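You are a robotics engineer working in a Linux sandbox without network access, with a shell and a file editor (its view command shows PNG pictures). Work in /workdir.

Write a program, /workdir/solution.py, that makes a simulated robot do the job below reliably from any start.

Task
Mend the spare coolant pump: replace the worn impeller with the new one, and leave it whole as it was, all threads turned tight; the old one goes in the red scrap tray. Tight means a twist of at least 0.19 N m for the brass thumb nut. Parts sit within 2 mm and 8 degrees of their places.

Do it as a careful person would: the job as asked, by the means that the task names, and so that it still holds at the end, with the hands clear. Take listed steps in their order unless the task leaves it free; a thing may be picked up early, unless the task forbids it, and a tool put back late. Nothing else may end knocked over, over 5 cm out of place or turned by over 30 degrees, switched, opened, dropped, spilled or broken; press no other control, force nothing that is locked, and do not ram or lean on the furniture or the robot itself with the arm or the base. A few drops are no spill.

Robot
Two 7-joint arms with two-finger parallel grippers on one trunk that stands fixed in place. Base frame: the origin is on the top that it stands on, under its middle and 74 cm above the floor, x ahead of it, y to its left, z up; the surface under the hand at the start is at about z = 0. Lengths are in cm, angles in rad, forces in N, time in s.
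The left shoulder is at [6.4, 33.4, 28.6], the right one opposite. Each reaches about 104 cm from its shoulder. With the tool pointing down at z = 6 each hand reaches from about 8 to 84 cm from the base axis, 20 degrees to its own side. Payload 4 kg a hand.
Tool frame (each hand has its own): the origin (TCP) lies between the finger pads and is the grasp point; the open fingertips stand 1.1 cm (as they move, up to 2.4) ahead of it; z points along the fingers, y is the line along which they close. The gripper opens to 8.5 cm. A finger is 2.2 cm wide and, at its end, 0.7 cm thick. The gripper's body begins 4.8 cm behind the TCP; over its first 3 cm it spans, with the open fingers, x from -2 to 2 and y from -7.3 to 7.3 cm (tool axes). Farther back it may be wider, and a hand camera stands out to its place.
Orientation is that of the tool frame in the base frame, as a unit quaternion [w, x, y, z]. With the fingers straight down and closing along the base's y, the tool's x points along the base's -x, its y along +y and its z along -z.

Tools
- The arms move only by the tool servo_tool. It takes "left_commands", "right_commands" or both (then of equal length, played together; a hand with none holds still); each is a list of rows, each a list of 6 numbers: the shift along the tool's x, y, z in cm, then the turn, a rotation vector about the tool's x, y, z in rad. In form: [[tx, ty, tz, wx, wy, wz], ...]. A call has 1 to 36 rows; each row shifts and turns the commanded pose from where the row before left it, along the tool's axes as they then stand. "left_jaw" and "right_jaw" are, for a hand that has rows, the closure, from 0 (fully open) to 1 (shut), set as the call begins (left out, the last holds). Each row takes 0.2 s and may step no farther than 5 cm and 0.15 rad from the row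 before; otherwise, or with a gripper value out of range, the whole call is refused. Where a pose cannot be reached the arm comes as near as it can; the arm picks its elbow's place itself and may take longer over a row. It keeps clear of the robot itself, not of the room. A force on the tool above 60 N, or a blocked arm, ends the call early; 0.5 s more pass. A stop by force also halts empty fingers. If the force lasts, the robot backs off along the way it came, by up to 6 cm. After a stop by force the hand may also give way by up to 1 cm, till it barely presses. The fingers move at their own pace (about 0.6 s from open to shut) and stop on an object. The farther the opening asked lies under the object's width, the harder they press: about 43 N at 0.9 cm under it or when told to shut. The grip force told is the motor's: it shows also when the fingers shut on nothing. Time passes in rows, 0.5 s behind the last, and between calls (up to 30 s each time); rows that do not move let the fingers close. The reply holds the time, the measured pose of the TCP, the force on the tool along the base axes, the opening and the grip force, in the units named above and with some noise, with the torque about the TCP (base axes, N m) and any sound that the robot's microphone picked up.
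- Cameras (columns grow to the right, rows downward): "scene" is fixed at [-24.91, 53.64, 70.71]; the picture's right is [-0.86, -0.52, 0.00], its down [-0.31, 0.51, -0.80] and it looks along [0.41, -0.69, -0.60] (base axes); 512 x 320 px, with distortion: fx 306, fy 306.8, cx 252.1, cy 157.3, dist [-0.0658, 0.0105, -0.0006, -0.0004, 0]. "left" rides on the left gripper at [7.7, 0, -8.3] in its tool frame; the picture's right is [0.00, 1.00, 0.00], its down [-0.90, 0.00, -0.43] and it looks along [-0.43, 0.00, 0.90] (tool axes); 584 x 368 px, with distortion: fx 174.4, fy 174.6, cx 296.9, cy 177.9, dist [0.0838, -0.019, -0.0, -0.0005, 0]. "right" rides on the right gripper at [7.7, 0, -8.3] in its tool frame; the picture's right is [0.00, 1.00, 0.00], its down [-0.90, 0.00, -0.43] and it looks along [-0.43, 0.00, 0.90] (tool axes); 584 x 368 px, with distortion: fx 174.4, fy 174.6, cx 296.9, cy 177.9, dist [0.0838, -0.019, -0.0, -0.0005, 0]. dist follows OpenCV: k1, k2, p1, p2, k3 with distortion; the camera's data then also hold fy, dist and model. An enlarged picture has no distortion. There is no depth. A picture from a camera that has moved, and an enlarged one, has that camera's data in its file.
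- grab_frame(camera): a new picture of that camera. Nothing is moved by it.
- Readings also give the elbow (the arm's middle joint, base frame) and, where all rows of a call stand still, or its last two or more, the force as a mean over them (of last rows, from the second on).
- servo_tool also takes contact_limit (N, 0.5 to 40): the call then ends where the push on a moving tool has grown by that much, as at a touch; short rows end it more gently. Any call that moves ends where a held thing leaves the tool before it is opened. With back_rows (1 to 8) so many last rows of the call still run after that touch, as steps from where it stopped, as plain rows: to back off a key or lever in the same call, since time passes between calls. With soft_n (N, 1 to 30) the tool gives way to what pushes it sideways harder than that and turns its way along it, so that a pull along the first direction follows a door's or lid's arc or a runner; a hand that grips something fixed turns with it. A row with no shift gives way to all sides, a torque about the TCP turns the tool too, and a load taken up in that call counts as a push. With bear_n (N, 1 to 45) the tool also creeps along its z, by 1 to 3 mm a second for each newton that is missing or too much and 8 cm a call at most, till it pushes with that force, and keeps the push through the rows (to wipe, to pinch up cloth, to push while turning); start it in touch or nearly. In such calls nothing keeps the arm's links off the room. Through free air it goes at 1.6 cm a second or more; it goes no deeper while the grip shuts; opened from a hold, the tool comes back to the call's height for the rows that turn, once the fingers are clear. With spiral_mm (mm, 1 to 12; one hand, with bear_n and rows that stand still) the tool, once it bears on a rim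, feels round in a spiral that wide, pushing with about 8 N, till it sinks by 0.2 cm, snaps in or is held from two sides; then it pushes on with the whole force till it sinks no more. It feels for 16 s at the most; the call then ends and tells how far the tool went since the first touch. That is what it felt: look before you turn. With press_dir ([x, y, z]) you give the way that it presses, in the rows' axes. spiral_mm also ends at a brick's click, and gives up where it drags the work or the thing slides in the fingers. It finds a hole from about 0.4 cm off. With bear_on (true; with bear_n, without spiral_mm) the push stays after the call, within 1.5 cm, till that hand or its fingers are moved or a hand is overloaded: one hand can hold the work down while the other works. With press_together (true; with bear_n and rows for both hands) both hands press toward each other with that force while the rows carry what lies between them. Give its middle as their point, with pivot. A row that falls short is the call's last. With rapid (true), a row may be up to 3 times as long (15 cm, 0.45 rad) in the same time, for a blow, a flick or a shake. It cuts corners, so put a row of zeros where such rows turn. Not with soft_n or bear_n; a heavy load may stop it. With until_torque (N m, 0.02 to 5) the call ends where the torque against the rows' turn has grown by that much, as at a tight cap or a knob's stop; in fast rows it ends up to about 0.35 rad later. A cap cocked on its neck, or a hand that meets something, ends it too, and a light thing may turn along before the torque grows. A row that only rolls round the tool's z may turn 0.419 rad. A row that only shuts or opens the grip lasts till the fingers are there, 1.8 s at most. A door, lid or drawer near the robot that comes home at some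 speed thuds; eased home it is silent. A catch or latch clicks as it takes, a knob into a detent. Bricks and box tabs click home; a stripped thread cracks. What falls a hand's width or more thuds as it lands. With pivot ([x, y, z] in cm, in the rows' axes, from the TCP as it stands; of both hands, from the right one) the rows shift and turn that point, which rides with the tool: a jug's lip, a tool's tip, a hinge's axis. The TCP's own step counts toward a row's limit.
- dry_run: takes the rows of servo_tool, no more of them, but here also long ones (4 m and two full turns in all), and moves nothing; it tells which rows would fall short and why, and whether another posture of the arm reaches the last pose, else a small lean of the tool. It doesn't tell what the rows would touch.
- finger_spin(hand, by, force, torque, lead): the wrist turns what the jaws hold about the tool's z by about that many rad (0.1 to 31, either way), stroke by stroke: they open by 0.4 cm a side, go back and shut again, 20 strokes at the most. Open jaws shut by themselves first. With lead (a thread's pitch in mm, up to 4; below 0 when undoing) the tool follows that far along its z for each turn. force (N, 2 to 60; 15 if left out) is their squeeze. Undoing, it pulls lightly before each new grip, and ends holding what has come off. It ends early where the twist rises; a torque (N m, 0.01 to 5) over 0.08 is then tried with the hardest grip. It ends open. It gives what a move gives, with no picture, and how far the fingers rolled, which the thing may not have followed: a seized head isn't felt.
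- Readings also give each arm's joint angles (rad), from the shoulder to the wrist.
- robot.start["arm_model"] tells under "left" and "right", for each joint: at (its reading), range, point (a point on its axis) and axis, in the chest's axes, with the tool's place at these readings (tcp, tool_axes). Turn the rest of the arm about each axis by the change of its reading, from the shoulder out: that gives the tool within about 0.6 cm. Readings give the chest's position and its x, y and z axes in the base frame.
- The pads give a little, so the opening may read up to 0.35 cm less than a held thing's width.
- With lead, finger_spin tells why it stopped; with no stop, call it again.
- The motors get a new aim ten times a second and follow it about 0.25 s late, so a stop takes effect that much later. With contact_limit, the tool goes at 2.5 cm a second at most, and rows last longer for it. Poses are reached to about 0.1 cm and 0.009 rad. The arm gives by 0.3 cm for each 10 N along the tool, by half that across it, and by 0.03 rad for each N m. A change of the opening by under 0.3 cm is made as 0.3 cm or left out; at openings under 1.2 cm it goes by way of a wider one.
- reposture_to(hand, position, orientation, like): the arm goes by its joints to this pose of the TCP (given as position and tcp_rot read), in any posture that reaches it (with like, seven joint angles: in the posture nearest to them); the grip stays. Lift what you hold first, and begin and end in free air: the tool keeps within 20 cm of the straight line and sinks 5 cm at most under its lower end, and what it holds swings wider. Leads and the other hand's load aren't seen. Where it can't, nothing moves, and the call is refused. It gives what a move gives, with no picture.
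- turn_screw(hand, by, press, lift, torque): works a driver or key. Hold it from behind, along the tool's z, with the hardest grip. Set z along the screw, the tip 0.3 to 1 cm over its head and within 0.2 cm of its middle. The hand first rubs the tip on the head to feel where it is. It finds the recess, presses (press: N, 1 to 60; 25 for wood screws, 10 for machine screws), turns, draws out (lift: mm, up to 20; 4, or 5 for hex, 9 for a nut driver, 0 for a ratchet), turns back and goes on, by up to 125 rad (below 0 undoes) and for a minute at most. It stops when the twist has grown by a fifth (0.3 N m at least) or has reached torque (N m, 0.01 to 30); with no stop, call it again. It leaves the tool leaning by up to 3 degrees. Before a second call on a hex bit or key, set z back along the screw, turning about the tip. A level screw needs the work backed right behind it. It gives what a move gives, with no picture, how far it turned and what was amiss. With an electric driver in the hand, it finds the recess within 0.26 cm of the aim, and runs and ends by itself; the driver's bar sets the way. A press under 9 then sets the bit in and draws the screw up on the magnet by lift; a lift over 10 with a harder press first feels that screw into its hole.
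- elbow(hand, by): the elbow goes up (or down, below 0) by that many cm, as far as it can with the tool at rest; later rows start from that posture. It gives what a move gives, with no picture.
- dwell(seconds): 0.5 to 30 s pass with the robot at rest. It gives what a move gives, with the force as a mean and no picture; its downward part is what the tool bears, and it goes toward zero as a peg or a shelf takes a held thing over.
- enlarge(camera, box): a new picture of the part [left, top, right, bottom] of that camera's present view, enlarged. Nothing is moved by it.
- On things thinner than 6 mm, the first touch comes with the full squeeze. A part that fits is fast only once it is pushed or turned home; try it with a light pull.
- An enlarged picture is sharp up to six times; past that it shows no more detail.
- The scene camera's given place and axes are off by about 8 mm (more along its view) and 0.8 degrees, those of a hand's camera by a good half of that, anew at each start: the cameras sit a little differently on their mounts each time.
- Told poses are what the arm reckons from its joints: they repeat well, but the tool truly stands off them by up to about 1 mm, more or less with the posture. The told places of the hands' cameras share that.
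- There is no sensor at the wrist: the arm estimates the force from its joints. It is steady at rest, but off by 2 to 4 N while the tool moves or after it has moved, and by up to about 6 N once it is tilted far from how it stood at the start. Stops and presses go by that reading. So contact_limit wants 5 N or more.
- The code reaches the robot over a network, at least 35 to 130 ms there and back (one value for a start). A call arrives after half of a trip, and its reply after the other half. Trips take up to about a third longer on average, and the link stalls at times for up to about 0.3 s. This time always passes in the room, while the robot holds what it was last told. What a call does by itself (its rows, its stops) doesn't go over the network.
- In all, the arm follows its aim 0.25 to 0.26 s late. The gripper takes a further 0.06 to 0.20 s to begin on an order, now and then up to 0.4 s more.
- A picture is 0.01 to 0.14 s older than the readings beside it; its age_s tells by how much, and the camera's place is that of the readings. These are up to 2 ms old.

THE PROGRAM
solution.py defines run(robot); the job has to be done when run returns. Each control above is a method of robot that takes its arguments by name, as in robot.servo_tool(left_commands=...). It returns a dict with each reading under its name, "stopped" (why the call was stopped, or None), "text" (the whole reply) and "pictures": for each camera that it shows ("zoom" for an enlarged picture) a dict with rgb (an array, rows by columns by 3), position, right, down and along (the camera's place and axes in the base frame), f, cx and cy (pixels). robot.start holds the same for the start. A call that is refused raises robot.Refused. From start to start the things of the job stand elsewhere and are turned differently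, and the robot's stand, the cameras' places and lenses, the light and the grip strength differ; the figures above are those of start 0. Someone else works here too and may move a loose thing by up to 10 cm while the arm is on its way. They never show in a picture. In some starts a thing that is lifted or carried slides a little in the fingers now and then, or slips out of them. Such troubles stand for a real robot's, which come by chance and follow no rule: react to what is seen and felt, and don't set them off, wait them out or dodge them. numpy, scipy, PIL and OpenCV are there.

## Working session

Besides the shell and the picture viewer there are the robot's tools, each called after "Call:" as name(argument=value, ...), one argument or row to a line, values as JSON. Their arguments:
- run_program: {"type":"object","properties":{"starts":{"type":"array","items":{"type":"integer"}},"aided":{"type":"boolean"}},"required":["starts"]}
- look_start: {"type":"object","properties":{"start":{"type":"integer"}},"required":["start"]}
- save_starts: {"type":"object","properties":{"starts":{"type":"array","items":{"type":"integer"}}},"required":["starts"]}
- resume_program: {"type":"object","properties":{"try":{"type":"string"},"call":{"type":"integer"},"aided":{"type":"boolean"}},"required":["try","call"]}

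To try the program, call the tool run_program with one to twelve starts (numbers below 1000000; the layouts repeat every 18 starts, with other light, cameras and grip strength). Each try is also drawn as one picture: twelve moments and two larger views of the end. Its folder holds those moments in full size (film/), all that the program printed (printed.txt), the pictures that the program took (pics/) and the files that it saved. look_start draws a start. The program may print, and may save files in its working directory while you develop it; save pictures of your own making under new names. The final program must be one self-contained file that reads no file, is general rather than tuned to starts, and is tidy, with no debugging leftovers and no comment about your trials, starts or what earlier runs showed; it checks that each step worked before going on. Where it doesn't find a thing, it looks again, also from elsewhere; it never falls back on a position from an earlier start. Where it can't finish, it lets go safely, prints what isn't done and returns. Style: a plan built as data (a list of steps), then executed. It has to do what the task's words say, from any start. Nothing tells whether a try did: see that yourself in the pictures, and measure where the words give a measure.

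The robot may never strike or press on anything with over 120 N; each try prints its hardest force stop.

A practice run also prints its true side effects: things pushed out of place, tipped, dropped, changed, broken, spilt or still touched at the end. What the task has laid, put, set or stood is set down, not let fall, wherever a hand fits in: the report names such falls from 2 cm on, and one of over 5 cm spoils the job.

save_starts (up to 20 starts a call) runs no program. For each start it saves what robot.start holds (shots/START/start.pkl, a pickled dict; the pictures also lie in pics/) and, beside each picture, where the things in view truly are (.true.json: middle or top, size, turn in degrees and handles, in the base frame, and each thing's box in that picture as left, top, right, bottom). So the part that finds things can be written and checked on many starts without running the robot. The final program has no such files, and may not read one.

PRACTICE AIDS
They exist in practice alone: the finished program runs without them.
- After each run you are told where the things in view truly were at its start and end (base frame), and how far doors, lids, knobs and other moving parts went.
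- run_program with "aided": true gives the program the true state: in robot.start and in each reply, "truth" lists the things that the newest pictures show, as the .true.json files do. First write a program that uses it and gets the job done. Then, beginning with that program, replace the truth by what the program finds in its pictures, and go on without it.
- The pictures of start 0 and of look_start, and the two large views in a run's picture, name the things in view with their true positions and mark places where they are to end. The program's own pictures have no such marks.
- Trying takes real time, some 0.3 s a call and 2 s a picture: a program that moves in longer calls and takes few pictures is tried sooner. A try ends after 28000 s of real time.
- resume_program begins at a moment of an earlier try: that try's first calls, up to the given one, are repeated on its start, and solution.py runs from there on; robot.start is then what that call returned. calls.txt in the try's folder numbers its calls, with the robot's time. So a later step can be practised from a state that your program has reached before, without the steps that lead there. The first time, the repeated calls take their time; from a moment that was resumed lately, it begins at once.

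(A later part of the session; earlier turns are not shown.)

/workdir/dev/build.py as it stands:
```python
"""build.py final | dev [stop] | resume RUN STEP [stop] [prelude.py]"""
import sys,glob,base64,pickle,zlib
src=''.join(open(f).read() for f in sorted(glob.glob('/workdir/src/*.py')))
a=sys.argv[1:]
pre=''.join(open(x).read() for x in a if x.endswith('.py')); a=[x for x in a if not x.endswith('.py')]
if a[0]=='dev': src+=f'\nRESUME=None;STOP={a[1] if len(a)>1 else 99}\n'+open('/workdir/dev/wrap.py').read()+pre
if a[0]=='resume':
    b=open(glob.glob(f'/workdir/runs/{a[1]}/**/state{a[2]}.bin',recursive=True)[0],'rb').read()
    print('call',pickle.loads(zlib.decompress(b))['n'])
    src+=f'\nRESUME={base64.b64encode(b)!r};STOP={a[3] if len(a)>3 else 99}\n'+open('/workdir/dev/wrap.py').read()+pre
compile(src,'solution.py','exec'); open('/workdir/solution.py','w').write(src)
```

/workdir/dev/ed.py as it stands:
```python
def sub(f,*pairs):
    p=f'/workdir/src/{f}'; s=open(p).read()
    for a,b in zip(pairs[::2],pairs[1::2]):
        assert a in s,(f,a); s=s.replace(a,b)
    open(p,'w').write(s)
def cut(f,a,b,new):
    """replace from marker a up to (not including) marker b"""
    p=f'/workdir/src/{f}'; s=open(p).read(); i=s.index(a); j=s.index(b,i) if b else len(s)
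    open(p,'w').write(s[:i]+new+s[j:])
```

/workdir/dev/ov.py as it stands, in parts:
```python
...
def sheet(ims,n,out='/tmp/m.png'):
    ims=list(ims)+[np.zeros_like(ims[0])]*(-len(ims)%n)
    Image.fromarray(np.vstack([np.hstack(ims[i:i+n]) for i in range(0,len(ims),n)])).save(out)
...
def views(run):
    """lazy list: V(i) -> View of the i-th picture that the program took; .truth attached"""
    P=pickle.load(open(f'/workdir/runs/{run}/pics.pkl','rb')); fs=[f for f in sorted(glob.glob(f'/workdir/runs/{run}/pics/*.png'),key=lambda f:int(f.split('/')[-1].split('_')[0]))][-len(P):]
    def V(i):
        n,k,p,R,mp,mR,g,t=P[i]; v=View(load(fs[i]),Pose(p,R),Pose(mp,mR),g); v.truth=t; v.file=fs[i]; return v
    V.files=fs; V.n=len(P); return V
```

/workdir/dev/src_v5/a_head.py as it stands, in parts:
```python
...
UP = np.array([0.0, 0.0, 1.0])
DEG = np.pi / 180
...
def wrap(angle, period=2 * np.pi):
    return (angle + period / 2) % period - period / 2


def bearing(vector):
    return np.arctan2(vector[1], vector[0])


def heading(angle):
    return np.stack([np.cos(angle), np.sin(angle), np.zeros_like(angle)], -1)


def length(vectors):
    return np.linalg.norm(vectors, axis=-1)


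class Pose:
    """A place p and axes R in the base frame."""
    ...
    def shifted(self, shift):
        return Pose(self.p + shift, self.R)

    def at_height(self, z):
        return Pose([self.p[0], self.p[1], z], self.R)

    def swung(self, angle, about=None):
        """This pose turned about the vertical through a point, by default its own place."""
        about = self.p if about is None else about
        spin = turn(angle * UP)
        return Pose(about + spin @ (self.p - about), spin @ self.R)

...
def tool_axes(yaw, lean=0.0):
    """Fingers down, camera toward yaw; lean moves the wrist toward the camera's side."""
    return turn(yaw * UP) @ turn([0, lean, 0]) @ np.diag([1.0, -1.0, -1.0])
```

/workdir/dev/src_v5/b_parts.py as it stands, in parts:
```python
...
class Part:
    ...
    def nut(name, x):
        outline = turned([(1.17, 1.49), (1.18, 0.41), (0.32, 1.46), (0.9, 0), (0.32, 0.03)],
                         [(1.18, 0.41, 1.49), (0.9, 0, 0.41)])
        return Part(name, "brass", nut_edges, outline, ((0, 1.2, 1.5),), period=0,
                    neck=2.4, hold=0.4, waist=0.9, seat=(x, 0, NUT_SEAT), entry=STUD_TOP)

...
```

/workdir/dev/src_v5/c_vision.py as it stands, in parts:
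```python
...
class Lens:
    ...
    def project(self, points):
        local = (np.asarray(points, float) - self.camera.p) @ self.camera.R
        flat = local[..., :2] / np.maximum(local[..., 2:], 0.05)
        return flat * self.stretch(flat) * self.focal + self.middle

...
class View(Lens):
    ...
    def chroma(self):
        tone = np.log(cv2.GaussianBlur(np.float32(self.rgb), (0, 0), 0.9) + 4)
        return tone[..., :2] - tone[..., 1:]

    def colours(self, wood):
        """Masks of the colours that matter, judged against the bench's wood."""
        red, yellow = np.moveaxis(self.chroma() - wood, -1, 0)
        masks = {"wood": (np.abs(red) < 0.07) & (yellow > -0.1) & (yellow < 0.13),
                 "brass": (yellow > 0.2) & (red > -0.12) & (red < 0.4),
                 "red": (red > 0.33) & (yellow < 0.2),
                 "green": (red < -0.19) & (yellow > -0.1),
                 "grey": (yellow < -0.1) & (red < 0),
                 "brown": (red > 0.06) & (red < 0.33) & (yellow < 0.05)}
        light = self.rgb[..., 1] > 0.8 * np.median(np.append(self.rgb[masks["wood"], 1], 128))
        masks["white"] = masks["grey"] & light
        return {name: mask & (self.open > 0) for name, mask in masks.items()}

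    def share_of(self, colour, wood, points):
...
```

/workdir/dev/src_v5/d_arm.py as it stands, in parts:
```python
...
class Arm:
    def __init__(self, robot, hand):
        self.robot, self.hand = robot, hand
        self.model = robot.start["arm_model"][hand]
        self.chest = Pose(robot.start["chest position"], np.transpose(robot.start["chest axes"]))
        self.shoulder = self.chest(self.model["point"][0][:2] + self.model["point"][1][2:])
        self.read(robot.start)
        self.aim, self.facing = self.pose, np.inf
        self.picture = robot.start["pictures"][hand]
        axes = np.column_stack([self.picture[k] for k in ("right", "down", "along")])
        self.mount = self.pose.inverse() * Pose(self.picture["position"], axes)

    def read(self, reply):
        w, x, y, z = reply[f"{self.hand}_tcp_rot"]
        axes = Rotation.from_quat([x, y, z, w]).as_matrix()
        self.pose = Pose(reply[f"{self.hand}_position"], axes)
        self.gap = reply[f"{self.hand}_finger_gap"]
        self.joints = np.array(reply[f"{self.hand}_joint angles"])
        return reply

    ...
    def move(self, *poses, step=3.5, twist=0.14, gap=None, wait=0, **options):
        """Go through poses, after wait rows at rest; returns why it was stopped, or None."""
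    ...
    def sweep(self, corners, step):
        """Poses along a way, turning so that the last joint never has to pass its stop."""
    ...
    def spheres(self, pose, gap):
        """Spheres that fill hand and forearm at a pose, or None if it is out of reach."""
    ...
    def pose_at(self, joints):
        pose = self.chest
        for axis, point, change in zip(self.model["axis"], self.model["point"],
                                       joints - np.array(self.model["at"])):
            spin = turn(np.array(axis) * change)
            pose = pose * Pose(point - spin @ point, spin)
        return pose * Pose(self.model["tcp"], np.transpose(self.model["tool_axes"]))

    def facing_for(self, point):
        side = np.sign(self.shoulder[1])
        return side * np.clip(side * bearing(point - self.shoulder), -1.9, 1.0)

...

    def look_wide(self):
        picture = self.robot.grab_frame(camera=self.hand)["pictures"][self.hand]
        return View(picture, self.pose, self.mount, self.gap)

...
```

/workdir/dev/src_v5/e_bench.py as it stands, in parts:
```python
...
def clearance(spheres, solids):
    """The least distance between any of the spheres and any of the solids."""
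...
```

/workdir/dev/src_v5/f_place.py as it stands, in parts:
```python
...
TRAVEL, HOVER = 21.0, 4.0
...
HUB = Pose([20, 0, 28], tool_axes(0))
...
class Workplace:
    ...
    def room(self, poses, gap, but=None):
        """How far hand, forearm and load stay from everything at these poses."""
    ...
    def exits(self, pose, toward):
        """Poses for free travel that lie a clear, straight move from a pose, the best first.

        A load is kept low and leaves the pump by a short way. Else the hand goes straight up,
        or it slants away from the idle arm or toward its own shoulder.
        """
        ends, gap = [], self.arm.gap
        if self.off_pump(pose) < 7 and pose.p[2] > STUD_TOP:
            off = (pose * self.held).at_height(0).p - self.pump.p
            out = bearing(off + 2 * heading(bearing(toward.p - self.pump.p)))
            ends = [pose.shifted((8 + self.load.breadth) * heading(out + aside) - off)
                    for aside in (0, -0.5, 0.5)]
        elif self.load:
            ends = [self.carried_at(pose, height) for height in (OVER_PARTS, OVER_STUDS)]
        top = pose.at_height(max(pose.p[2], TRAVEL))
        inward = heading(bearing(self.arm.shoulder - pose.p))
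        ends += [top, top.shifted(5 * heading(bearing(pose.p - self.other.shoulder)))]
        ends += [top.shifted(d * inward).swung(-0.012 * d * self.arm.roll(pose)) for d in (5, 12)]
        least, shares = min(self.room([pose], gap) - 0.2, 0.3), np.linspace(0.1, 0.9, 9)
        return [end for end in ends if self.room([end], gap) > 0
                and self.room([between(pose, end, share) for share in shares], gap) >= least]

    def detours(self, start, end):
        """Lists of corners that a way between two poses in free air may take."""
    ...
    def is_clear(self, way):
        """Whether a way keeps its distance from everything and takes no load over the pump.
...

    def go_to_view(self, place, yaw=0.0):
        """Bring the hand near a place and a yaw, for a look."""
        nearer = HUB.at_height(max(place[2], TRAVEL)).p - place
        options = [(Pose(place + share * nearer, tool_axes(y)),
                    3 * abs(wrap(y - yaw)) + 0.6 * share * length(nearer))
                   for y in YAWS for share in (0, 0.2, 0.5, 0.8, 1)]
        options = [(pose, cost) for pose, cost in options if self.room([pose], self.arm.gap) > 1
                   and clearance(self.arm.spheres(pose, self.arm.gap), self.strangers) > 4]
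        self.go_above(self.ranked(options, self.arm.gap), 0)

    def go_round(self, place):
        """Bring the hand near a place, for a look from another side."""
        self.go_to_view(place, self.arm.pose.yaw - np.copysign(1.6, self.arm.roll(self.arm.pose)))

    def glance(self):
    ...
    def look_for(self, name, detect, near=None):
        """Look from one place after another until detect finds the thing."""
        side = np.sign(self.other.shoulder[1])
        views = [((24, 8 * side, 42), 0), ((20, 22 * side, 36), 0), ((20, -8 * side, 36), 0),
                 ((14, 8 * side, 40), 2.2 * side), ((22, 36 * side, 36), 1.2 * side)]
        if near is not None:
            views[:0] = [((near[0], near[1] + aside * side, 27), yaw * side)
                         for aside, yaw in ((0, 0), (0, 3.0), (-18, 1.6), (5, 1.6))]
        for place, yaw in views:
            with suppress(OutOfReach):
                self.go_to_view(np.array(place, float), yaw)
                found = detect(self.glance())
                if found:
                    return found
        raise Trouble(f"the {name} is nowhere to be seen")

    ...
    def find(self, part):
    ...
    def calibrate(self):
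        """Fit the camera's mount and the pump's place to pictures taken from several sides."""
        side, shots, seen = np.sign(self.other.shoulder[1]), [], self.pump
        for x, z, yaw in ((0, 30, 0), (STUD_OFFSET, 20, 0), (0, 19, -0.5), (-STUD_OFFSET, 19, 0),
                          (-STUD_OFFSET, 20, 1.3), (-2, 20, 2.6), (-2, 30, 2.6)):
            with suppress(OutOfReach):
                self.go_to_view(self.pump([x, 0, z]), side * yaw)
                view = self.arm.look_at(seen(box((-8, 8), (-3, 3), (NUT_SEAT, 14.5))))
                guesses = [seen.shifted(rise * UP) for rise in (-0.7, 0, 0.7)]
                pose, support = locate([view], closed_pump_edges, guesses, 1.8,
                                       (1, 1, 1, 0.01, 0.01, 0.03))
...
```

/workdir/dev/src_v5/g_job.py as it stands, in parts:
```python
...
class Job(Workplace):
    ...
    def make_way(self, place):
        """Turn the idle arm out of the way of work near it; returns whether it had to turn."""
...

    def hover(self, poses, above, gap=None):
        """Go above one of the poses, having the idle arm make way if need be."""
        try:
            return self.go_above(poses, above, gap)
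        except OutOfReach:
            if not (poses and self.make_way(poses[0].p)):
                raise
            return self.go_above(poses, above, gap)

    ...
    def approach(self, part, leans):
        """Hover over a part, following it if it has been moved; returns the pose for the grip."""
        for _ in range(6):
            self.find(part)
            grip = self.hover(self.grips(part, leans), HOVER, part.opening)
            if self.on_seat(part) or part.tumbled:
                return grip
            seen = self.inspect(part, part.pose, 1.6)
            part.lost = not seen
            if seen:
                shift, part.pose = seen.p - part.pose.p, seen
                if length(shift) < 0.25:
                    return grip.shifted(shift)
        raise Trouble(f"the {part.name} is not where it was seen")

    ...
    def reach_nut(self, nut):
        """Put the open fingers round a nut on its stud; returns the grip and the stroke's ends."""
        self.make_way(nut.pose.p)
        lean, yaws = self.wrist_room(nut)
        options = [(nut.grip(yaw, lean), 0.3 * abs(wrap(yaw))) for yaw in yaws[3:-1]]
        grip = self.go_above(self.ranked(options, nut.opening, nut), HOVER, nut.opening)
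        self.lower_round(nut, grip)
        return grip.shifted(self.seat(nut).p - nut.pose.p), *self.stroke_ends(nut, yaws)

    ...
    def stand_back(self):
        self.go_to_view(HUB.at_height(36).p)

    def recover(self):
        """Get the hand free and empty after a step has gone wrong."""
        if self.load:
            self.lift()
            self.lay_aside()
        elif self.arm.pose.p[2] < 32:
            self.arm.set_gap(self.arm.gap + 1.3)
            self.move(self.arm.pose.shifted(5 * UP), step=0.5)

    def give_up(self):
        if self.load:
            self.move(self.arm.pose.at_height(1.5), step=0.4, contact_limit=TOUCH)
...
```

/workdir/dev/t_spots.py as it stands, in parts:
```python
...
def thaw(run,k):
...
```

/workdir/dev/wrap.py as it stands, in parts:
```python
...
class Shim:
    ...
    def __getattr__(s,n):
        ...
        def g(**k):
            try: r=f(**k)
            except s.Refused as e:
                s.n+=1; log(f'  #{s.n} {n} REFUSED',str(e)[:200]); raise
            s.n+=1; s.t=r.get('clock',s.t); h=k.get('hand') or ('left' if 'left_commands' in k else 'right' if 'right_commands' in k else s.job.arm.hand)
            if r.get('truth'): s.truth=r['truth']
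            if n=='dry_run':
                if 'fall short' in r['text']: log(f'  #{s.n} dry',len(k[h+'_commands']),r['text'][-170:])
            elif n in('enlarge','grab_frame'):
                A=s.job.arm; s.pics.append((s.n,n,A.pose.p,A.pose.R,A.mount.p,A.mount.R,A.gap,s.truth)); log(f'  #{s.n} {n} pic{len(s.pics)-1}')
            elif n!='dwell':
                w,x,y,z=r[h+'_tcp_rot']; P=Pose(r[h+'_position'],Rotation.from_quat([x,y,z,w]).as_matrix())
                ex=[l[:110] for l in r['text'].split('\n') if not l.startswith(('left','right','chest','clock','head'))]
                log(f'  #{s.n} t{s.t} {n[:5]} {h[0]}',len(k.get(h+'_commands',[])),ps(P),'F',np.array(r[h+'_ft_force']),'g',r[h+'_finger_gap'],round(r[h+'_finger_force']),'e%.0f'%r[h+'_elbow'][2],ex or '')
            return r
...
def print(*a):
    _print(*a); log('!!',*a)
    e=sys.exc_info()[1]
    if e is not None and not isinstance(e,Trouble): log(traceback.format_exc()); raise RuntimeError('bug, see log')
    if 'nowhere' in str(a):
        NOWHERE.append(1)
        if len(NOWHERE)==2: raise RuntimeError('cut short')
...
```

View /tmp/m.png

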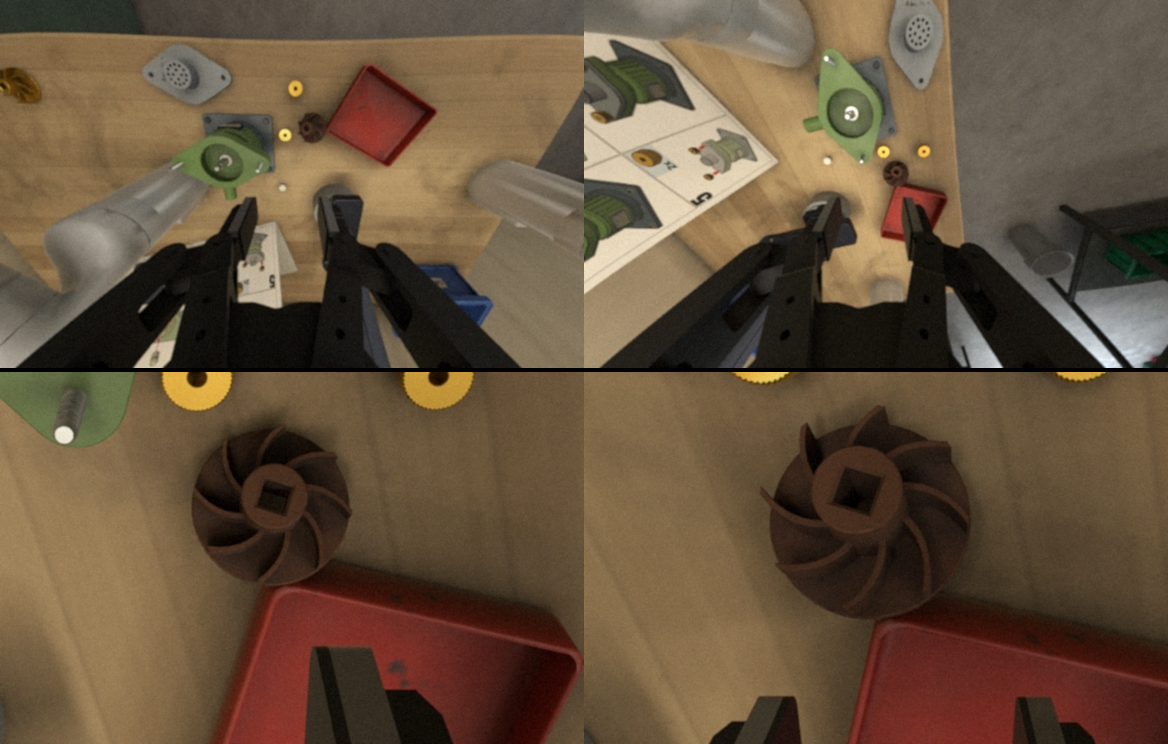

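```bash
cd /workdir; cat > /tmp/t.py <<'E'
exec(open('dev/ov.py').read())
import zlib
def wood_of(run,k=8): return pickle.loads(zlib.decompress(open(f'runs/{run}/state{k}.bin','rb').read()))['bench']['wood']
V=views('048_start12'); ims=[]
for i in (32,38):
    v=V(i); w=wood_of('048_start12'); m=v.colours(w)
    im=v.rgb.copy(); im[m['brown']]=(0,255,0); im[m['red']]=(0,0,255); ims.append(im)
    wr=np.median(v.rgb[m['wood'],0])
    b=m['brown']&(v.rgb[...,0]<0.7*wr)
    im=v.rgb.copy(); im[b]=(0,255,0); ims.append(im)
    for name,p in (('imp',[17.7,6.5,2.6]),('tray',[19,-3,0.4])):
        px=v.project(np.array([p]))[0].astype(int); s=np.s_[px[1]-5:px[1]+6,px[0]-5:px[0]+6]
        c=(v.chroma()-w)[s].reshape(-1,2)
        print(name,np.percentile(c,[10,50,90],axis=0).T, np.percentile(v.rgb[s][...,0]/wr,[10,50,90]))
sheet(ims,2)
E
python3 /tmp/t.py
```

```text
imp [[ 0.136  0.161  0.244]
 [-0.081 -0.042  0.027]] [0.304 0.449 0.551]
tray [[ 0.729  0.765  0.787]
 [-0.164 -0.149 -0.126]] [0.964 1.    1.043]
imp [[ 0.154  0.171  0.238]
 [-0.068 -0.041  0.03 ]] [0.289 0.472 0.56 ]
tray [[-0.107  0.084  0.504]
 [-0.195 -0.169 -0.094]] [0.283 0.428 0.874]
```

View /tmp/m.png

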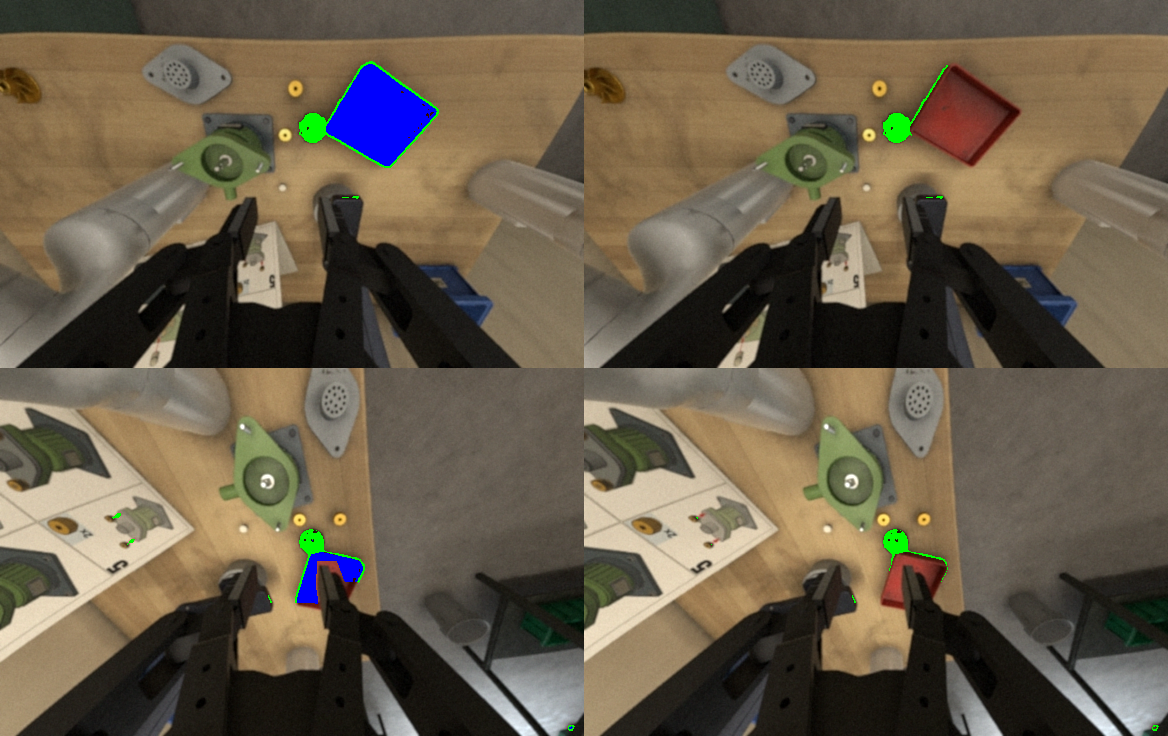

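```bash
cd /workdir; cat dev/p6.py; cat dev/ed.py; cat dev/elb.py; cat dev/inject3.py; grep -n "" runs/048_start16/calls.txt | sed -n '437p'; grep -n "#23[0-3] " runs/048_start12/log.txt | cut -c1-200; sed -n '218,228p' runs/048_start12/log.txt | cut -c1-200
```

```text
def prelude(job):
    """take up a try of the final build at the moment when the near nut has slipped"""
    job.arm.rest(); job.arm.aim=job.arm.pose
    nut=job.parts[WHICH]; nut.pose=upright(job.arm.pose.p-2.7*UP); nut.lost=nut.tumbled=True
    job.recover()
def sub(f,*pairs):
    p=f'/workdir/src/{f}'; s=open(p).read()
    for a,b in zip(pairs[::2],pairs[1::2]):
        assert a in s,(f,a); s=s.replace(a,b)
    open(p,'w').write(s)
def cut(f,a,b,new):
    """replace from marker a up to (not including) marker b"""
    p=f'/workdir/src/{f}'; s=open(p).read(); i=s.index(a); j=s.index(b,i) if b else len(s)
    open(p,'w').write(s[:i]+new+s[j:])
"""elbow deficit (model's highest elbow - real) at upright tool poses, per run"""
import glob,re,sys,numpy as np
for f in sorted(glob.glob(f'/workdir/runs/{sys.argv[1]}/log.txt')):
    D=[];dry=0
    for l in open(f):
        dry+=' dry ' in l
        m=re.match(r'\s*#(\d+) t\S+ servo (.) \d+ \[([^\]]*)\] y\S+ t(\S+) .* e(\d+) ',l)
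        if m and float(m.group(4))<3:
            w=np.array(m.group(3).split(),float)+[0,0,31]-[6.4,33.4*(1 if m.group(2)=='l' else -1),28.6]; s=np.linalg.norm(w)
            D.append((int(m.group(1)),28.6+42.1*np.sin(np.arcsin(w[2]/s)+np.arccos(min(1,(42.1**2+s*s-31.4**2)/(2*42.1*s))))-float(m.group(5))))
    D=np.array(D); b=D[D[:,1]>8]
    print(f.split('/')[-2][4:],'dry',dry,'max %.0f'%D[:,1].max(),'last %.0f'%D[-1,1],'n>8:',len(b),int(b[0,0]) if len(b) else '',end=' | ')
print()

def prelude(job):
    """practice only: drop the load at random moments, mostly over the pump"""
    rng=np.random.default_rng(int(np.asarray(job.arm.robot._r.start['pictures']['scene']['rgb'],np.int64).sum())+SALT)
    plain=job.move; left=[DROPS]
    def move(*poses,**o):
        if job.load and len(poses)>3 and left[0] and job.failures==0 and not job.load.tumbled and rng.random()<RATE.get(job.load.name,.4):
            path=[job.arm.pose,*poses]
            fine=[(k,between(a,b,s)) for k,(a,b) in enumerate(zip(path,path[1:])) for s in np.arange(0,1,1/max(1,length(a.p-b.p)))]
            fine=[f for f in fine if (f[1]*job.held).p[2]>9]
            if fine:
                k,P=fine[rng.integers(len(fine))]; left[0]-=1
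                plain(*poses[:k],P,**o); L=job.arm.pose*job.held
                print('INJECT',job.load.name,np.round(job.pump.inverse()(L.p),1))
                Q=poses[min(k+1,len(poses)-1)] if length(poses[k].p-P.p)<2 else poses[k]; job.arm.move(between(P,Q,min(1,3/(length(Q.p-P.p)+1e-6))),step=1.6,gap=job.load.width+1.0); job.check_load('left the tool')
        return plain(*poses,**o)
    job.move=move
DROPS=4; SALT=9; RATE={"cover":.25}
437:437 952.2 s enlarge
227:  #230 t523.2 servo r 10 [16.    9.45 23.5 ] y0.0 t0.1 F [ 2.1 -1.6 -0.2] g 4.47 0 e68 
228:  #232 t524.6 servo r 2 [15.96  9.43 27.06] y-0.1 t0.1 F [ 2.3 -1.8 -1.6] g 4.47 0 e68 
229:  #233 grab_frame pic32
  #225 enlarge pic31
    locate impeller_edges [13.78 20.01 14.39] y89.5 t0.1 sup 0.92 d [-0.01 -0.    0.  ]
    held True [-0.05  0.01  4.11] y-89.5 t0.2 true [([13.7, 20.0, 15.7], 90.0, 0)]
    carry worn impeller 27 (0,0,14) (-11,-2,14) (-24,-6,6) rows 10
  #227 t518.7 servo r 4 [15.48 12.1  18.53] y-0.1 t0.1 F [ 2.4 -0.6 -1.6] g 2.21 46 e66 
!! INJECT worn impeller [-7.9 -1.6 14.4]
  #228 t519.7 servo r 2 [16.02  9.45 18.51] y-0.1 t0.1 F [ 0.8 -1.3 -0.7] g 3.2 0 e67 ['heard: thud']
!! put the worn impeller in the scrap tray: the worn impeller slipped out of the fingers
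  #229 t520.6 servo r 1 [16.01  9.44 18.47] y-0.1 t0.2 F [ 1.9 -1.1 -0.3] g 4.47 0 e67 
  #230 t523.2 servo r 10 [16.    9.45 23.5 ] y0.0 t0.1 F [ 2.1 -1.6 -0.2] g 4.47 0 e68 
  #232 t524.6 servo r 2 [15.96  9.43 27.06] y-0.1 t0.1 F [ 2.3 -1.8 -1.6] g 4.47 0 e68 
```

```bash
cd /workdir; python3 - <<'E'
exec(open('dev/ed.py').read())
sub('c_vision.py',
'''        masks["white"] = masks["grey"] & light
''','''        masks["white"] = masks["grey"] & light
        masks["brown"] = cv2.medianBlur(np.uint8(masks["brown"]), 9) > 0    # no fringes of red
''')
cut('d_arm.py','    def facing_for(self, point):','    def look_wide(self):',
'''    def reposture(self, pose, joints):
        x, y, z, w = Rotation.from_matrix(pose.R).as_quat().tolist()
        with suppress(self.robot.Refused):
            self.read(self.robot.reposture_to(hand=self.hand, position=pose.p.tolist(),
                                              orientation=[w, x, y, z], like=joints.tolist()))

    @property
    def twisted(self):
        return np.abs(self.joints[[2, 4]]).max() > 1.6

    def untwist(self):
        """Take up the plain posture, elbow up, with the tool where it is."""
        outward, roll = self.sign * self.outward(self.pose), self.sign * self.roll(self.pose)
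        self.reposture(self.pose, np.array([outward, 0, 0, 1.5, 0, 1.6, roll]))

    def facing_for(self, point):
        return self.side * np.clip(self.side * bearing(point - self.shoulder), -1.9, 1.0)

    def stand_clear(self, point):
        """Raise the hand, turn the shoulder's narrow side to a point and lean away from it."""
        facing = self.facing = self.facing_for(point)
        goal = np.array([self.sign * facing, -0.25, self.sign * (facing - 0.2 * self.side), 0.65,
                         0, 1.9, self.joints[6]])
        for share in (1.0, 0.5, 1.0, 0.3, 0.5, 1.0):
            if np.abs(goal - self.joints).max() < 0.25:
                break
            joints = self.joints + share * (goal - self.joints)
            self.reposture(self.pose_at(joints), joints)

''')
sub('d_arm.py','''        self.read(robot.start)
''','''        self.side, self.sign = np.sign(self.shoulder[1]), self.model["axis"][0][2]
        self.read(robot.start)
''')
sub('f_place.py',
'''        A load is kept low and leaves the pump by a short way. Else the hand goes straight up,
        or it slants away from the idle arm or toward its own shoulder.
''','''        A load is kept low and leaves the pump by a short way. Else the hand goes straight up,
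        or it slants away from the idle arm or toward its own shoulder, or it backs out level.
''',
'''        inward = heading(bearing(self.arm.shoulder - pose.p))
        ends += [top, top.shifted(5 * heading(bearing(pose.p - self.other.shoulder)))]
        ends += [top.shifted(d * inward).swung(-0.012 * d * self.arm.roll(pose)) for d in (5, 12)]
''','''        inward, roll = bearing(self.arm.shoulder - pose.p), self.arm.roll(pose)
        ends += [top, top.shifted(5 * heading(bearing(pose.p - self.other.shoulder)))]
        ends += [top.shifted(d * heading(inward)).swung(-0.012 * d * roll) for d in (5, 12)]
        if pose is self.arm.pose and self.failures:
            ends += [pose.shifted(10 * heading(inward + aside)) for aside in (-0.6, 0.6)]
''',
'''    def go_to_view(self, place, yaw=0.0):
        """Bring the hand near a place and a yaw, for a look."""
        nearer = HUB.at_height(max(place[2], TRAVEL)).p - place
''','''    def go_to_view(self, place, yaw=0.0, apart=0.0):
        """Bring the hand near a place and a yaw for a look, moving the camera by at least apart."""
        nearer, eye = HUB.at_height(max(place[2], TRAVEL)).p - place, self.arm.mount.p
''',
'''                   and clearance(self.arm.spheres(pose, self.arm.gap), self.strangers) > 4]
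''','''                   and clearance(self.arm.spheres(pose, self.arm.gap), self.strangers) > 4
                   and length(pose(eye) - self.arm.pose(eye)) >= apart]
''',
'''        self.go_to_view(place, self.arm.pose.yaw - np.copysign(1.6, self.arm.roll(self.arm.pose)))
''','''        swing = -np.copysign(1.6, self.arm.roll(self.arm.pose))
        self.go_to_view(place, self.arm.pose.yaw + swing, apart=5)
''',
'''        side = np.sign(self.other.shoulder[1])
''','''        side = self.other.side
''',
'np.sign(self.other.shoulder[1]), [], self.pump','self.other.side, [], self.pump')
sub('g_job.py',
'''    def hover(self, poses, above, gap=None):
''','''    def untwist(self):
        """Work with a leaning hand can leave the arm twisted, and then it reaches less."""
        if self.arm.twisted:
            with suppress(OutOfReach):
                self.stand_back()
                self.arm.untwist()

    def hover(self, poses, above, gap=None):
''',
'''            self.find(part)
            grip = self.hover(''','''            self.untwist()
            self.find(part)
            grip = self.hover(''',
'''        self.make_way(nut.pose.p)
''','''        self.untwist()
        self.make_way(nut.pose.p)
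''',
'''            self.move(self.arm.pose.shifted(5 * UP), step=0.5)
''','''            self.move(self.arm.pose.shifted(5 * UP), step=0.5)
        for part in self.parts.values():
            part.lost |= part.tumbled
''')
s=open('dev/wrap.py').read()
s=s.replace("""'e%.0f'%r[h+'_elbow'][2],ex or '')""","""'e%.0f'%r[h+'_elbow'][2],'q%.1f,%.1f'%tuple(r[h+'_joint angles'][2:5:2]),ex or '')""")
open('dev/wrap.py','w').write(s)
E
python3 dev/build.py resume 048_start16 9
```

```text
call 437
```

Call:
resume_program(
  try="048_start16",
  call=437,
  aided=true,
)

```text
start 16: the program ran to its end; ended at 1424 s after 305 calls; force stops 0; side effects: none; picture: runs/049_start16/film.png
truly, at the start (base frame, cm): new impeller middle [23.4, 35.9, 1.3], turned 172.0 degrees; pump cover middle [13.8, 15.0, 12.7], turned 90.0 degrees; brass thumb nut middle [13.8, 9.2, 12.5], turned 90.0 degrees; brass thumb nut middle [13.8, 20.8, 12.5], turned 90.0 degrees; red scrap tray top [18.5, -9.6, 0.4], turned 62.0 degrees; red scrap tray middle [18.5, -9.6, 1.5], turned 62.0 degrees
truly, at the end (base frame, cm): new impeller middle [13.8, 15.0, 10.6], turned -90.0 degrees; pump cover middle [13.8, 15.0, 12.7], turned 90.0 degrees; white shaft cap middle [13.8, 15.0, 12.6], turned 61.0 degrees; brass thumb nut middle [13.8, 9.2, 12.4], turned 14.0 degrees; brass thumb nut middle [13.8, 20.8, 12.4], turned 58.0 degrees; worn impeller middle [22.0, -7.7, 1.7], turned 156.0 degrees; red scrap tray top [18.6, -9.5, 0.4], turned 62.0 degrees; red scrap tray middle [18.6, -9.5, 1.5], turned 62.0 degrees
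done
```

```bash
cd /workdir; grep -c " dry " runs/049_start16/log.txt; grep -n "repos" runs/049_start16/log.txt | cut -c1-170; sed -n '1,8p' runs/049_start16/log.txt | cut -c1-170; diff -q src/g_job.py dev/src_v5/g_job.py; (cat dev/p6.py; echo "WHICH='worn impeller'") > /tmp/p6c.py; python3 dev/build.py resume 048_start12 8 9 /tmp/p6c.py
```

```text
85
87:  #524 t976.2 repos r 0 [20.09  0.01 35.97] y30.3 t0.2 F [ 1.2  0.2 -0.3] g 6.87 0 e70 q0.0,0.0 
== step 9 fit the new impeller at call 437 t 0 cpu 1
  #438 dry 22 nd would fall short: row 18, 19, 20, 21, 22 (row 18: the arm would meet the robot's body; short by 0.4 cm and 0.052 rad; another posture of the arm reaches 
  #439 dry 28 ort: row 20, 21, 22, 23, 24, 25, 26, 27, 28 (row 20: the arm would meet the robot's body; short by 0.0 cm and 0.052 rad; another posture of the arm reaches 
  #440 dry 28 nd would fall short: row 24, 25, 26, 27, 28 (row 24: the arm would meet the robot's body; short by 0.0 cm and 0.087 rad; another posture of the arm reaches 
  #441 dry 23 ould fall short: row 18, 19, 20, 21, 22, 23 (row 18: the arm would meet the robot's body; short by 0.4 cm and 0.052 rad; another posture of the arm reaches 
  #442 dry 29 ould fall short: row 24, 25, 26, 27, 28, 29 (row 24: the arm would meet the robot's body; short by 0.0 cm and 0.087 rad; another posture of the arm reaches 
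  #443 dry 22 right hand would fall short: row 20, 21, 22 (row 20: the arm would meet the robot's body; short by 1.1 cm and 0.157 rad; another posture of the arm reaches 
  #444 dry 28 ould fall short: row 23, 24, 25, 26, 27, 28 (row 23: the arm would meet the robot's body; short by 0.2 cm and 0.052 rad; another posture of the arm reaches 
Files src/g_job.py and dev/src_v5/g_job.py differ
call 218
```

Call:
resume_program(
  try="048_start12",
  call=228,
  aided=true,
)

```text
start 12: the program ran to its end; ended at 599 s after 48 calls; force stops 0; side effects: none; picture: runs/050_start12/film.png
truly, at the start (base frame, cm): new impeller middle [23.4, 55.1, 1.3], turned 110.0 degrees; pump cover middle [13.8, 20.0, 12.7], turned 90.0 degrees; brass thumb nut middle [13.8, 14.2, 12.5], turned 90.0 degrees; red scrap tray top [18.7, -5.3, 0.4], turned 61.0 degrees; red scrap tray middle [18.7, -5.3, 1.5], turned 61.0 degrees
truly, at the end (base frame, cm): new impeller middle [23.4, 55.1, 1.3], turned 110.0 degrees; pump cover middle [25.5, 27.1, 1.8], turned 90.0 degrees; brass thumb nut middle [16.2, 11.1, 0.8], turned -147.0 degrees; brass thumb nut middle [24.1, 9.0, 0.8], turned 164.0 degrees; worn impeller middle [18.8, -5.9, 1.7], turned -19.0 degrees; red scrap tray top [18.7, -5.9, 0.4], turned 61.0 degrees; red scrap tray middle [18.7, -5.9, 1.5], turned 61.0 degrees
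done
```

```bash
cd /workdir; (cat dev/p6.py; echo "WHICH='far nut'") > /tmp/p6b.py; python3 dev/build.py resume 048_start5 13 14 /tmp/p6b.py
```

```text
call 397
```

Call:
resume_program(
  try="048_start5",
  call=544,
  aided=true,
)

```text
start 5: the program ran to its end; ended at 1266 s after 893 calls; force stops 0; side effects: none; picture: runs/051_start5/film.png
truly, at the start (base frame, cm): new impeller middle [18.1, -29.4, 1.3], turned -167.0 degrees; pump cover middle [11.2, -10.0, 12.7], turned -90.0 degrees; brass thumb nut middle [11.2, -4.2, 12.5], turned -90.0 degrees; brass thumb nut middle [11.2, -15.8, 12.5], turned -90.0 degrees; red scrap tray top [6.9, 17.8, 0.4], turned -95.0 degrees; leaflet middle [42.7, -35.4, 13.3], turned -72.0 degrees
truly, at the end (base frame, cm): new impeller middle [11.2, -10.0, 10.6], turned -180.0 degrees; pump cover middle [11.2, -10.1, 12.7], turned -90.0 degrees; brass thumb nut middle [13.3, 0.6, 0.8], turned 39.0 degrees; worn impeller middle [7.2, 17.5, 1.7], turned -150.0 degrees; red scrap tray top [6.9, 17.8, 0.4], turned -95.0 degrees; leaflet middle [42.7, -35.4, 13.3], turned -72.0 degrees
screw the far nut tight: the far nut is nowhere to be seen
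screw the far nut tight: the far nut is nowhere to be seen
DEV STOP cut short
```

```bash
cd /workdir; grep -v " dry " runs/051_start5/log.txt | cut -c1-170; grep " dry " runs/051_start5/log.txt | tail -12 | cut -c1-10,60-200; sed -n '1,40p' dev/t_spots.py
```

```text
  #399 t1146.6 servo l 1 [ 21.02 -31.48   7.41] y-126.4 t0.4 F [ 0.1  0.3 -2.9] g 5.04 0 e49 q-0.2,0.2 
  #400 t1148.3 servo l 10 [ 20.97 -31.6   10.04] y-126.4 t0.4 F [ 1.1 -0.6 -4.6] g 5.04 0 e50 q-0.2,0.2 
== step 13 screw the far nut tight at call 400 t 1148.3 cpu 1
!! screw the far nut tight: the far nut is nowhere to be seen
  #845 t1206.6 servo l 1 [ 20.98 -31.6   10.03] y-126.4 t0.4 F [ 1.1 -0.7 -4.6] g 6.33 0 e50 q-0.2,0.2 
  #846 t1207.3 servo l 10 [ 20.98 -31.6   10.02] y-126.4 t0.4 F [ 1.1 -0.6 -4.5] g 6.33 0 e50 q-0.2,0.2 
!! screw the far nut tight: the far nut is nowhere to be seen
  #1279 dr, 12 (row 1: the arm would meet the other arm; short by 11.0 cm and 0.0 rad; another posture of the arm reaches the last pose)
  #1280 dr11 (row 1: the arm would meet the other arm; short by 12.1 cm and 0.052 rad; another posture of the arm reaches the last pose)
  #1281 dr9 (row 1: the arm would meet the other arm; short by 16.3 cm and 0.122 rad; another posture of the arm reaches the last pose)
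  #1282 dr, 13 (row 1: the arm would meet the other arm; short by 11.0 cm and 0.0 rad; another posture of the arm reaches the last pose)
  #1283 dr13 (row 1: the arm would meet the other arm; short by 12.1 cm and 0.052 rad; another posture of the arm reaches the last pose)
  #1284 dr14 (row 1: the arm would meet the other arm; short by 16.3 cm and 0.122 rad; another posture of the arm reaches the last pose)
  #1285 dr, 15 (row 1: the arm would meet the other arm; short by 11.0 cm and 0.0 rad; another posture of the arm reaches the last pose)
  #1286 dr15 (row 1: the arm would meet the other arm; short by 12.1 cm and 0.052 rad; another posture of the arm reaches the last pose)
  #1287 dr16 (row 1: the arm would meet the other arm; short by 16.3 cm and 0.122 rad; another posture of the arm reaches the last pose)
  #1288 dr, 24 (row 1: the arm would meet the other arm; short by 11.0 cm and 0.0 rad; another posture of the arm reaches the last pose)
  #1289 dr18 (row 1: the arm would meet the other arm; short by 12.1 cm and 0.052 rad; another posture of the arm reaches the last pose)
  #1290 dr18 (row 1: the arm would meet the other arm; short by 16.3 cm and 0.122 rad; another posture of the arm reaches the last pose)
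exec(open('/workdir/dev/ov.py').read())
import zlib
def thaw(run,k):
    S=pickle.loads(zlib.decompress(open(f'/workdir/runs/{run}/state{k}.bin','rb').read()))
    class R: start=S['start']; Refused=KeyError
    job=Job(R)
    def put(o,d):
        for a,v in d.items(): setattr(o,a,Pose(*v[1:]) if isinstance(v,tuple) and v and isinstance(v[0],str) and v[0]=='Pose' else v)
    for a,d in zip(job.arms,S['arms']): put(a,d)
    job.arm,job.other=sorted(job.arms,key=lambda a:a.hand!=S['hand']); put(job.bench,S['bench']); put(job,S['job'])
    for n,d in S['parts'].items(): put(job.parts[n],d)
    return job
if __name__=='__main__':
  ims=[]
  for run,k in [(f'038_start{s}',4) for s in range(112,124)]+[(f'037_start{s}',1) for s in range(106,112)]:
    job=thaw(run,k); B=job.bench; cover=job.parts['cover']
    im=np.zeros(B.bare.shape+(3,),np.uint8); im[B.top]=(90,90,90); im[B.bare]=(190,160,110); im[B.covered&B.top]=(40,40,120)
    for sol,c in ((job.strangers,(120,40,120)),(job.things(),(40,140,40))):
        if sol: im[level_distances(B.cells,sol).min(-1)<0.2]=c
    for n,c in (('near nut',(255,255,0)),('far nut',(255,128,0)),('cover',(0,200,255)),('cap',(255,255,255))):
        part=job.parts[n]; job.load=part
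        kept=job.free_spots(cover)[:1] if part is not cover and job.on_seat(cover) else []
        sp=job.free_spots(part,part_solids(cover,kept[0][0]) if kept else [])
        opts={part.grip(y,0,s):(s,cost+.4*abs(y)) for s,cost in sp[:12] for y in YAWS[::2]}; job.held=part.grip(0,0,sp[0][0]).inverse()*upright(sp[0][0].p,np.pi/2)
        best=job.ranked([(g,v[1]) for g,v in opts.items()],part.opening)[0]; part.pose=opts[best][0]; job.load=None
        im[level_distances(B.cells,part_solids(part,part.pose)).min(-1)<0.2]=c
    im=np.ascontiguousarray(im[10:160,50:250][::-1,::-1]); cv2.putText(im,str(int(run[9:])%18),(3,14),0,.45,(0,255,255),1); ims.append(im)
  sheet(ims,6)
```

View /workdir/runs/051_start5/film.png

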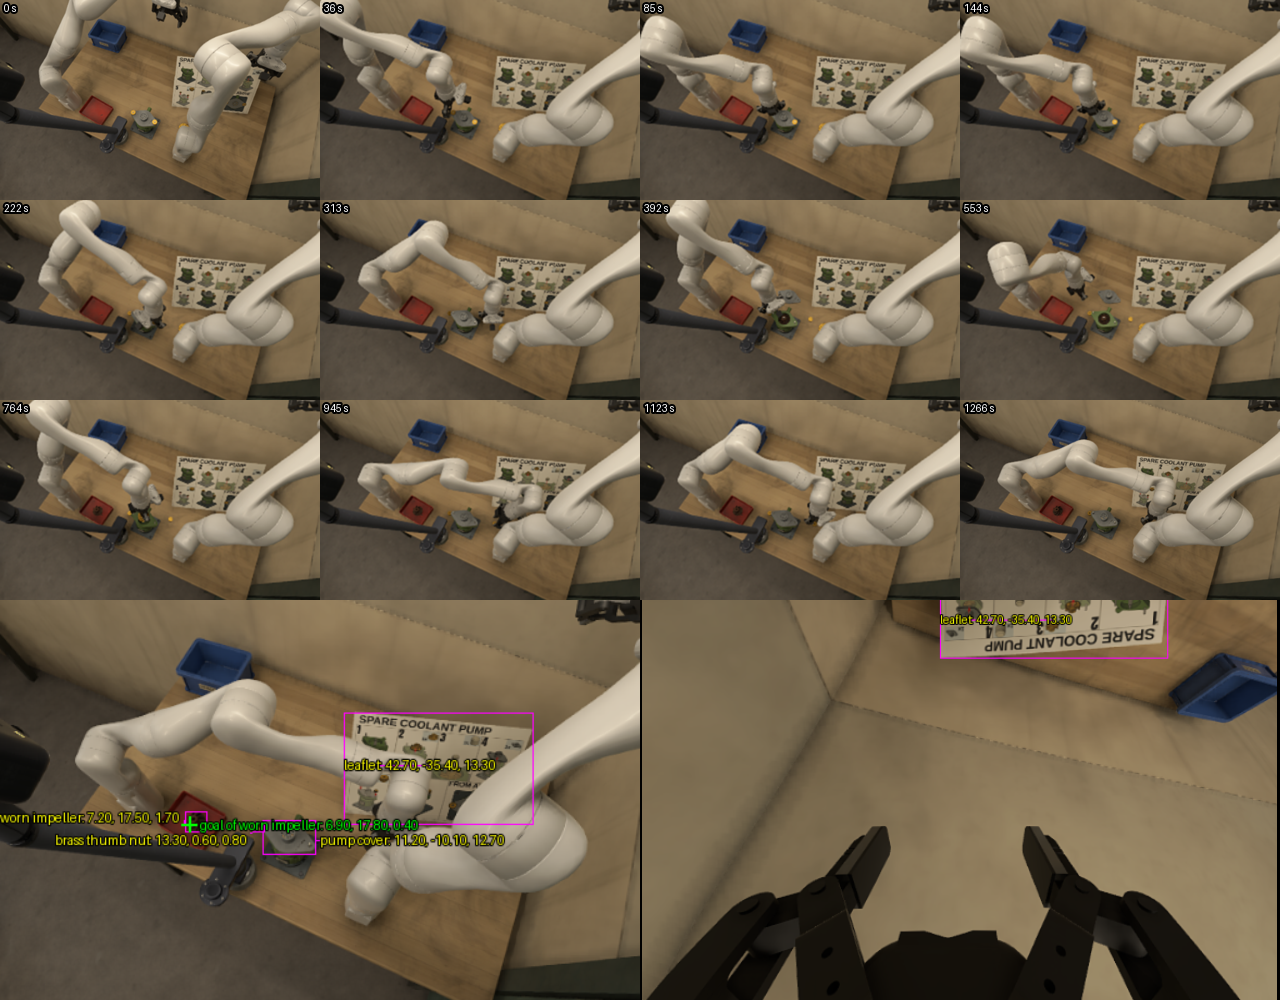

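```bash
cd /workdir; cat > /tmp/t.py <<'E'
__name__='x'; exec(open('dev/t_spots.py').read())
job=thaw('048_start5',13); job.failures=1; job.parts['far nut'].lost=True
job.arm.pose=P=Pose([20.98,-31.6,10.02],tool_axes(-126.4*DEG)); job.arm.gap=6.33
print('here',job.room([P],6.33), 'roll',job.arm.roll(P))
inward=bearing(job.arm.shoulder-P.p)
for a in (-0.9,-.6,-.3,0,.3,.6,.9):
    print(a,[round(job.room([P.shifted(d*heading(inward+a))],6.33),1) for d in (2,4,6,8,10,12)])
ex=job.exits(P,HUB); print([e.p for e in ex])
for e in ex:
    print(e.p,[job.is_clear(job.arm.sweep([e,*v,HUB],3.4)) for v in job.detours(e,HUB)])
E
python3 /tmp/t.py; grep " dry " runs/051_start5/log.txt | sed -n '445,460p' | sed 's/dry \([0-9]*\) .*(row/dry \1 (row/' | cut -c1-150
```

```text
here 2.8342396772529277 roll -0.8633421387996694
-0.9 [np.float64(2.2), np.float64(0.4), np.float64(-1.2), np.float64(-2.8), np.float64(-4.2), np.float64(-5.6)]
-0.6 [np.float64(2.5), np.float64(1.2), np.float64(0.1), np.float64(-0.9), np.float64(-1.9), np.float64(-3.2)]
-0.3 [np.float64(2.9), np.float64(2.3), np.float64(1.7), np.float64(1.4), np.float64(0.6), np.float64(-0.1)]
0 [np.float64(2.3), np.float64(2.1), np.float64(2.1), np.float64(2.1), np.float64(2.0), np.float64(0.6)]
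0.3 [np.float64(1.7), np.float64(0.9), np.float64(0.4), np.float64(-0.3), np.float64(-0.5), np.float64(-0.3)]
0.6 [np.float64(1.2), np.float64(-0.1), np.float64(-1.1), np.float64(-2.4), np.float64(-3.4), np.float64(-3.4)]
0.9 [np.float64(0.9), np.float64(-0.9), np.float64(-2.6), np.float64(-3.9), np.float64(-5.4), np.float64(-6.2)]
[array([ 20.98, -31.6 ,  21.  ]), array([ 19.85 , -26.729,  21.   ]), array([ 18.267, -19.911,  21.   ])]
[ 20.98 -31.6   21.  ] [np.False_, np.True_, np.True_, np.False_, np.True_, np.False_]
[ 19.85  -26.729  21.   ] [np.False_, np.True_, np.True_, np.False_, np.True_, np.False_]
[ 18.267 -19.911  21.   ] [np.True_, np.True_, np.True_, np.True_, np.True_, np.True_]
  #847 dry 20 (row 1: the arm would meet the other arm; short by 11.0 cm and 0.0 rad; another posture of the arm reaches the last pose)
  #848 dry 20 (row 1: the arm would meet the other arm; short by 12.1 cm and 0.052 rad; another posture of the arm reaches the last pose)
  #849 dry 20 (row 1: the arm would meet the other arm; short by 16.3 cm and 0.122 rad; another posture of the arm reaches the last pose)
  #850 dry 18 (row 1: the arm would meet the other arm; short by 11.0 cm and 0.0 rad; another posture of the arm reaches the last pose)
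  #851 dry 18 (row 1: the arm would meet the other arm; short by 12.1 cm and 0.052 rad; another posture of the arm reaches the last pose)
  #852 dry 18 (row 1: the arm would meet the other arm; short by 16.3 cm and 0.122 rad; another posture of the arm reaches the last pose)
  #853 dry 24 (row 1: the arm would meet the other arm; short by 11.0 cm and 0.0 rad; another posture of the arm reaches the last pose)
  #854 dry 24 (row 1: the arm would meet the other arm; short by 12.1 cm and 0.052 rad; another posture of the arm reaches the last pose)
  #855 dry 24 (row 1: the arm would meet the other arm; short by 16.3 cm and 0.122 rad; another posture of the arm reaches the last pose)
  #856 dry 22 (row 1: the arm would meet the other arm; short by 11.0 cm and 0.0 rad; another posture of the arm reaches the last pose)
  #857 dry 22 (row 1: the arm would meet the other arm; short by 12.1 cm and 0.052 rad; another posture of the arm reaches the last pose)
  #858 dry 22 (row 1: the arm would meet the other arm; short by 16.3 cm and 0.122 rad; another posture of the arm reaches the last pose)
  #859 dry 25 (row 1: the arm would meet the other arm; short by 11.0 cm and 0.0 rad; another posture of the arm reaches the last pose)
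  #860 dry 24 (row 1: the arm would meet the other arm; short by 12.1 cm and 0.052 rad; another posture of the arm reaches the last pose)
  #861 dry 20 (row 1: the arm would meet the other arm; short by 16.3 cm and 0.122 rad; another posture of the arm reaches the last pose)
  #862 dry 27 (row 1: the arm would meet the other arm; short by 11.0 cm and 0.0 rad; another posture of the arm reaches the last pose)
```

```bash
cd /workdir; python3 - <<'E'
exec(open('dev/ed.py').read())
sub('f_place.py','for aside in (-0.6, 0.6)]','for aside in (0, -0.4, 0.4)]')
E
python3 dev/build.py resume 048_start5 13 14 /tmp/p6b.py
```

```text
call 397
```

Call:
resume_program(
  try="048_start5",
  call=544,
  aided=true,
)

```text
start 5: the program ran to its end; ended at 1304 s after 1041 calls; force stops 0; side effects: none; picture: runs/052_start5/film.png
truly, at the start (base frame, cm): new impeller middle [18.1, -29.4, 1.3], turned -167.0 degrees; pump cover middle [11.2, -10.0, 12.7], turned -90.0 degrees; brass thumb nut middle [11.2, -4.2, 12.5], turned -90.0 degrees; brass thumb nut middle [11.2, -15.8, 12.5], turned -90.0 degrees; red scrap tray top [6.9, 17.8, 0.4], turned -95.0 degrees; leaflet middle [42.7, -35.4, 13.3], turned -72.0 degrees
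truly, at the end (base frame, cm): pump cover middle [11.2, -10.1, 12.7], turned -90.0 degrees; brass thumb nut middle [13.3, 0.6, 0.8], turned 39.0 degrees; brass thumb nut middle [21.2, -31.3, 0.8], turned -122.0 degrees; worn impeller middle [7.2, 17.5, 1.7], turned -150.0 degrees; red scrap tray top [6.9, 17.8, 0.4], turned -95.0 degrees; leaflet middle [42.7, -35.4, 13.3], turned -72.0 degrees
screw the far nut tight: the far nut is nowhere to be seen
screw the far nut tight: the far nut is nowhere to be seen
DEV STOP cut short
```

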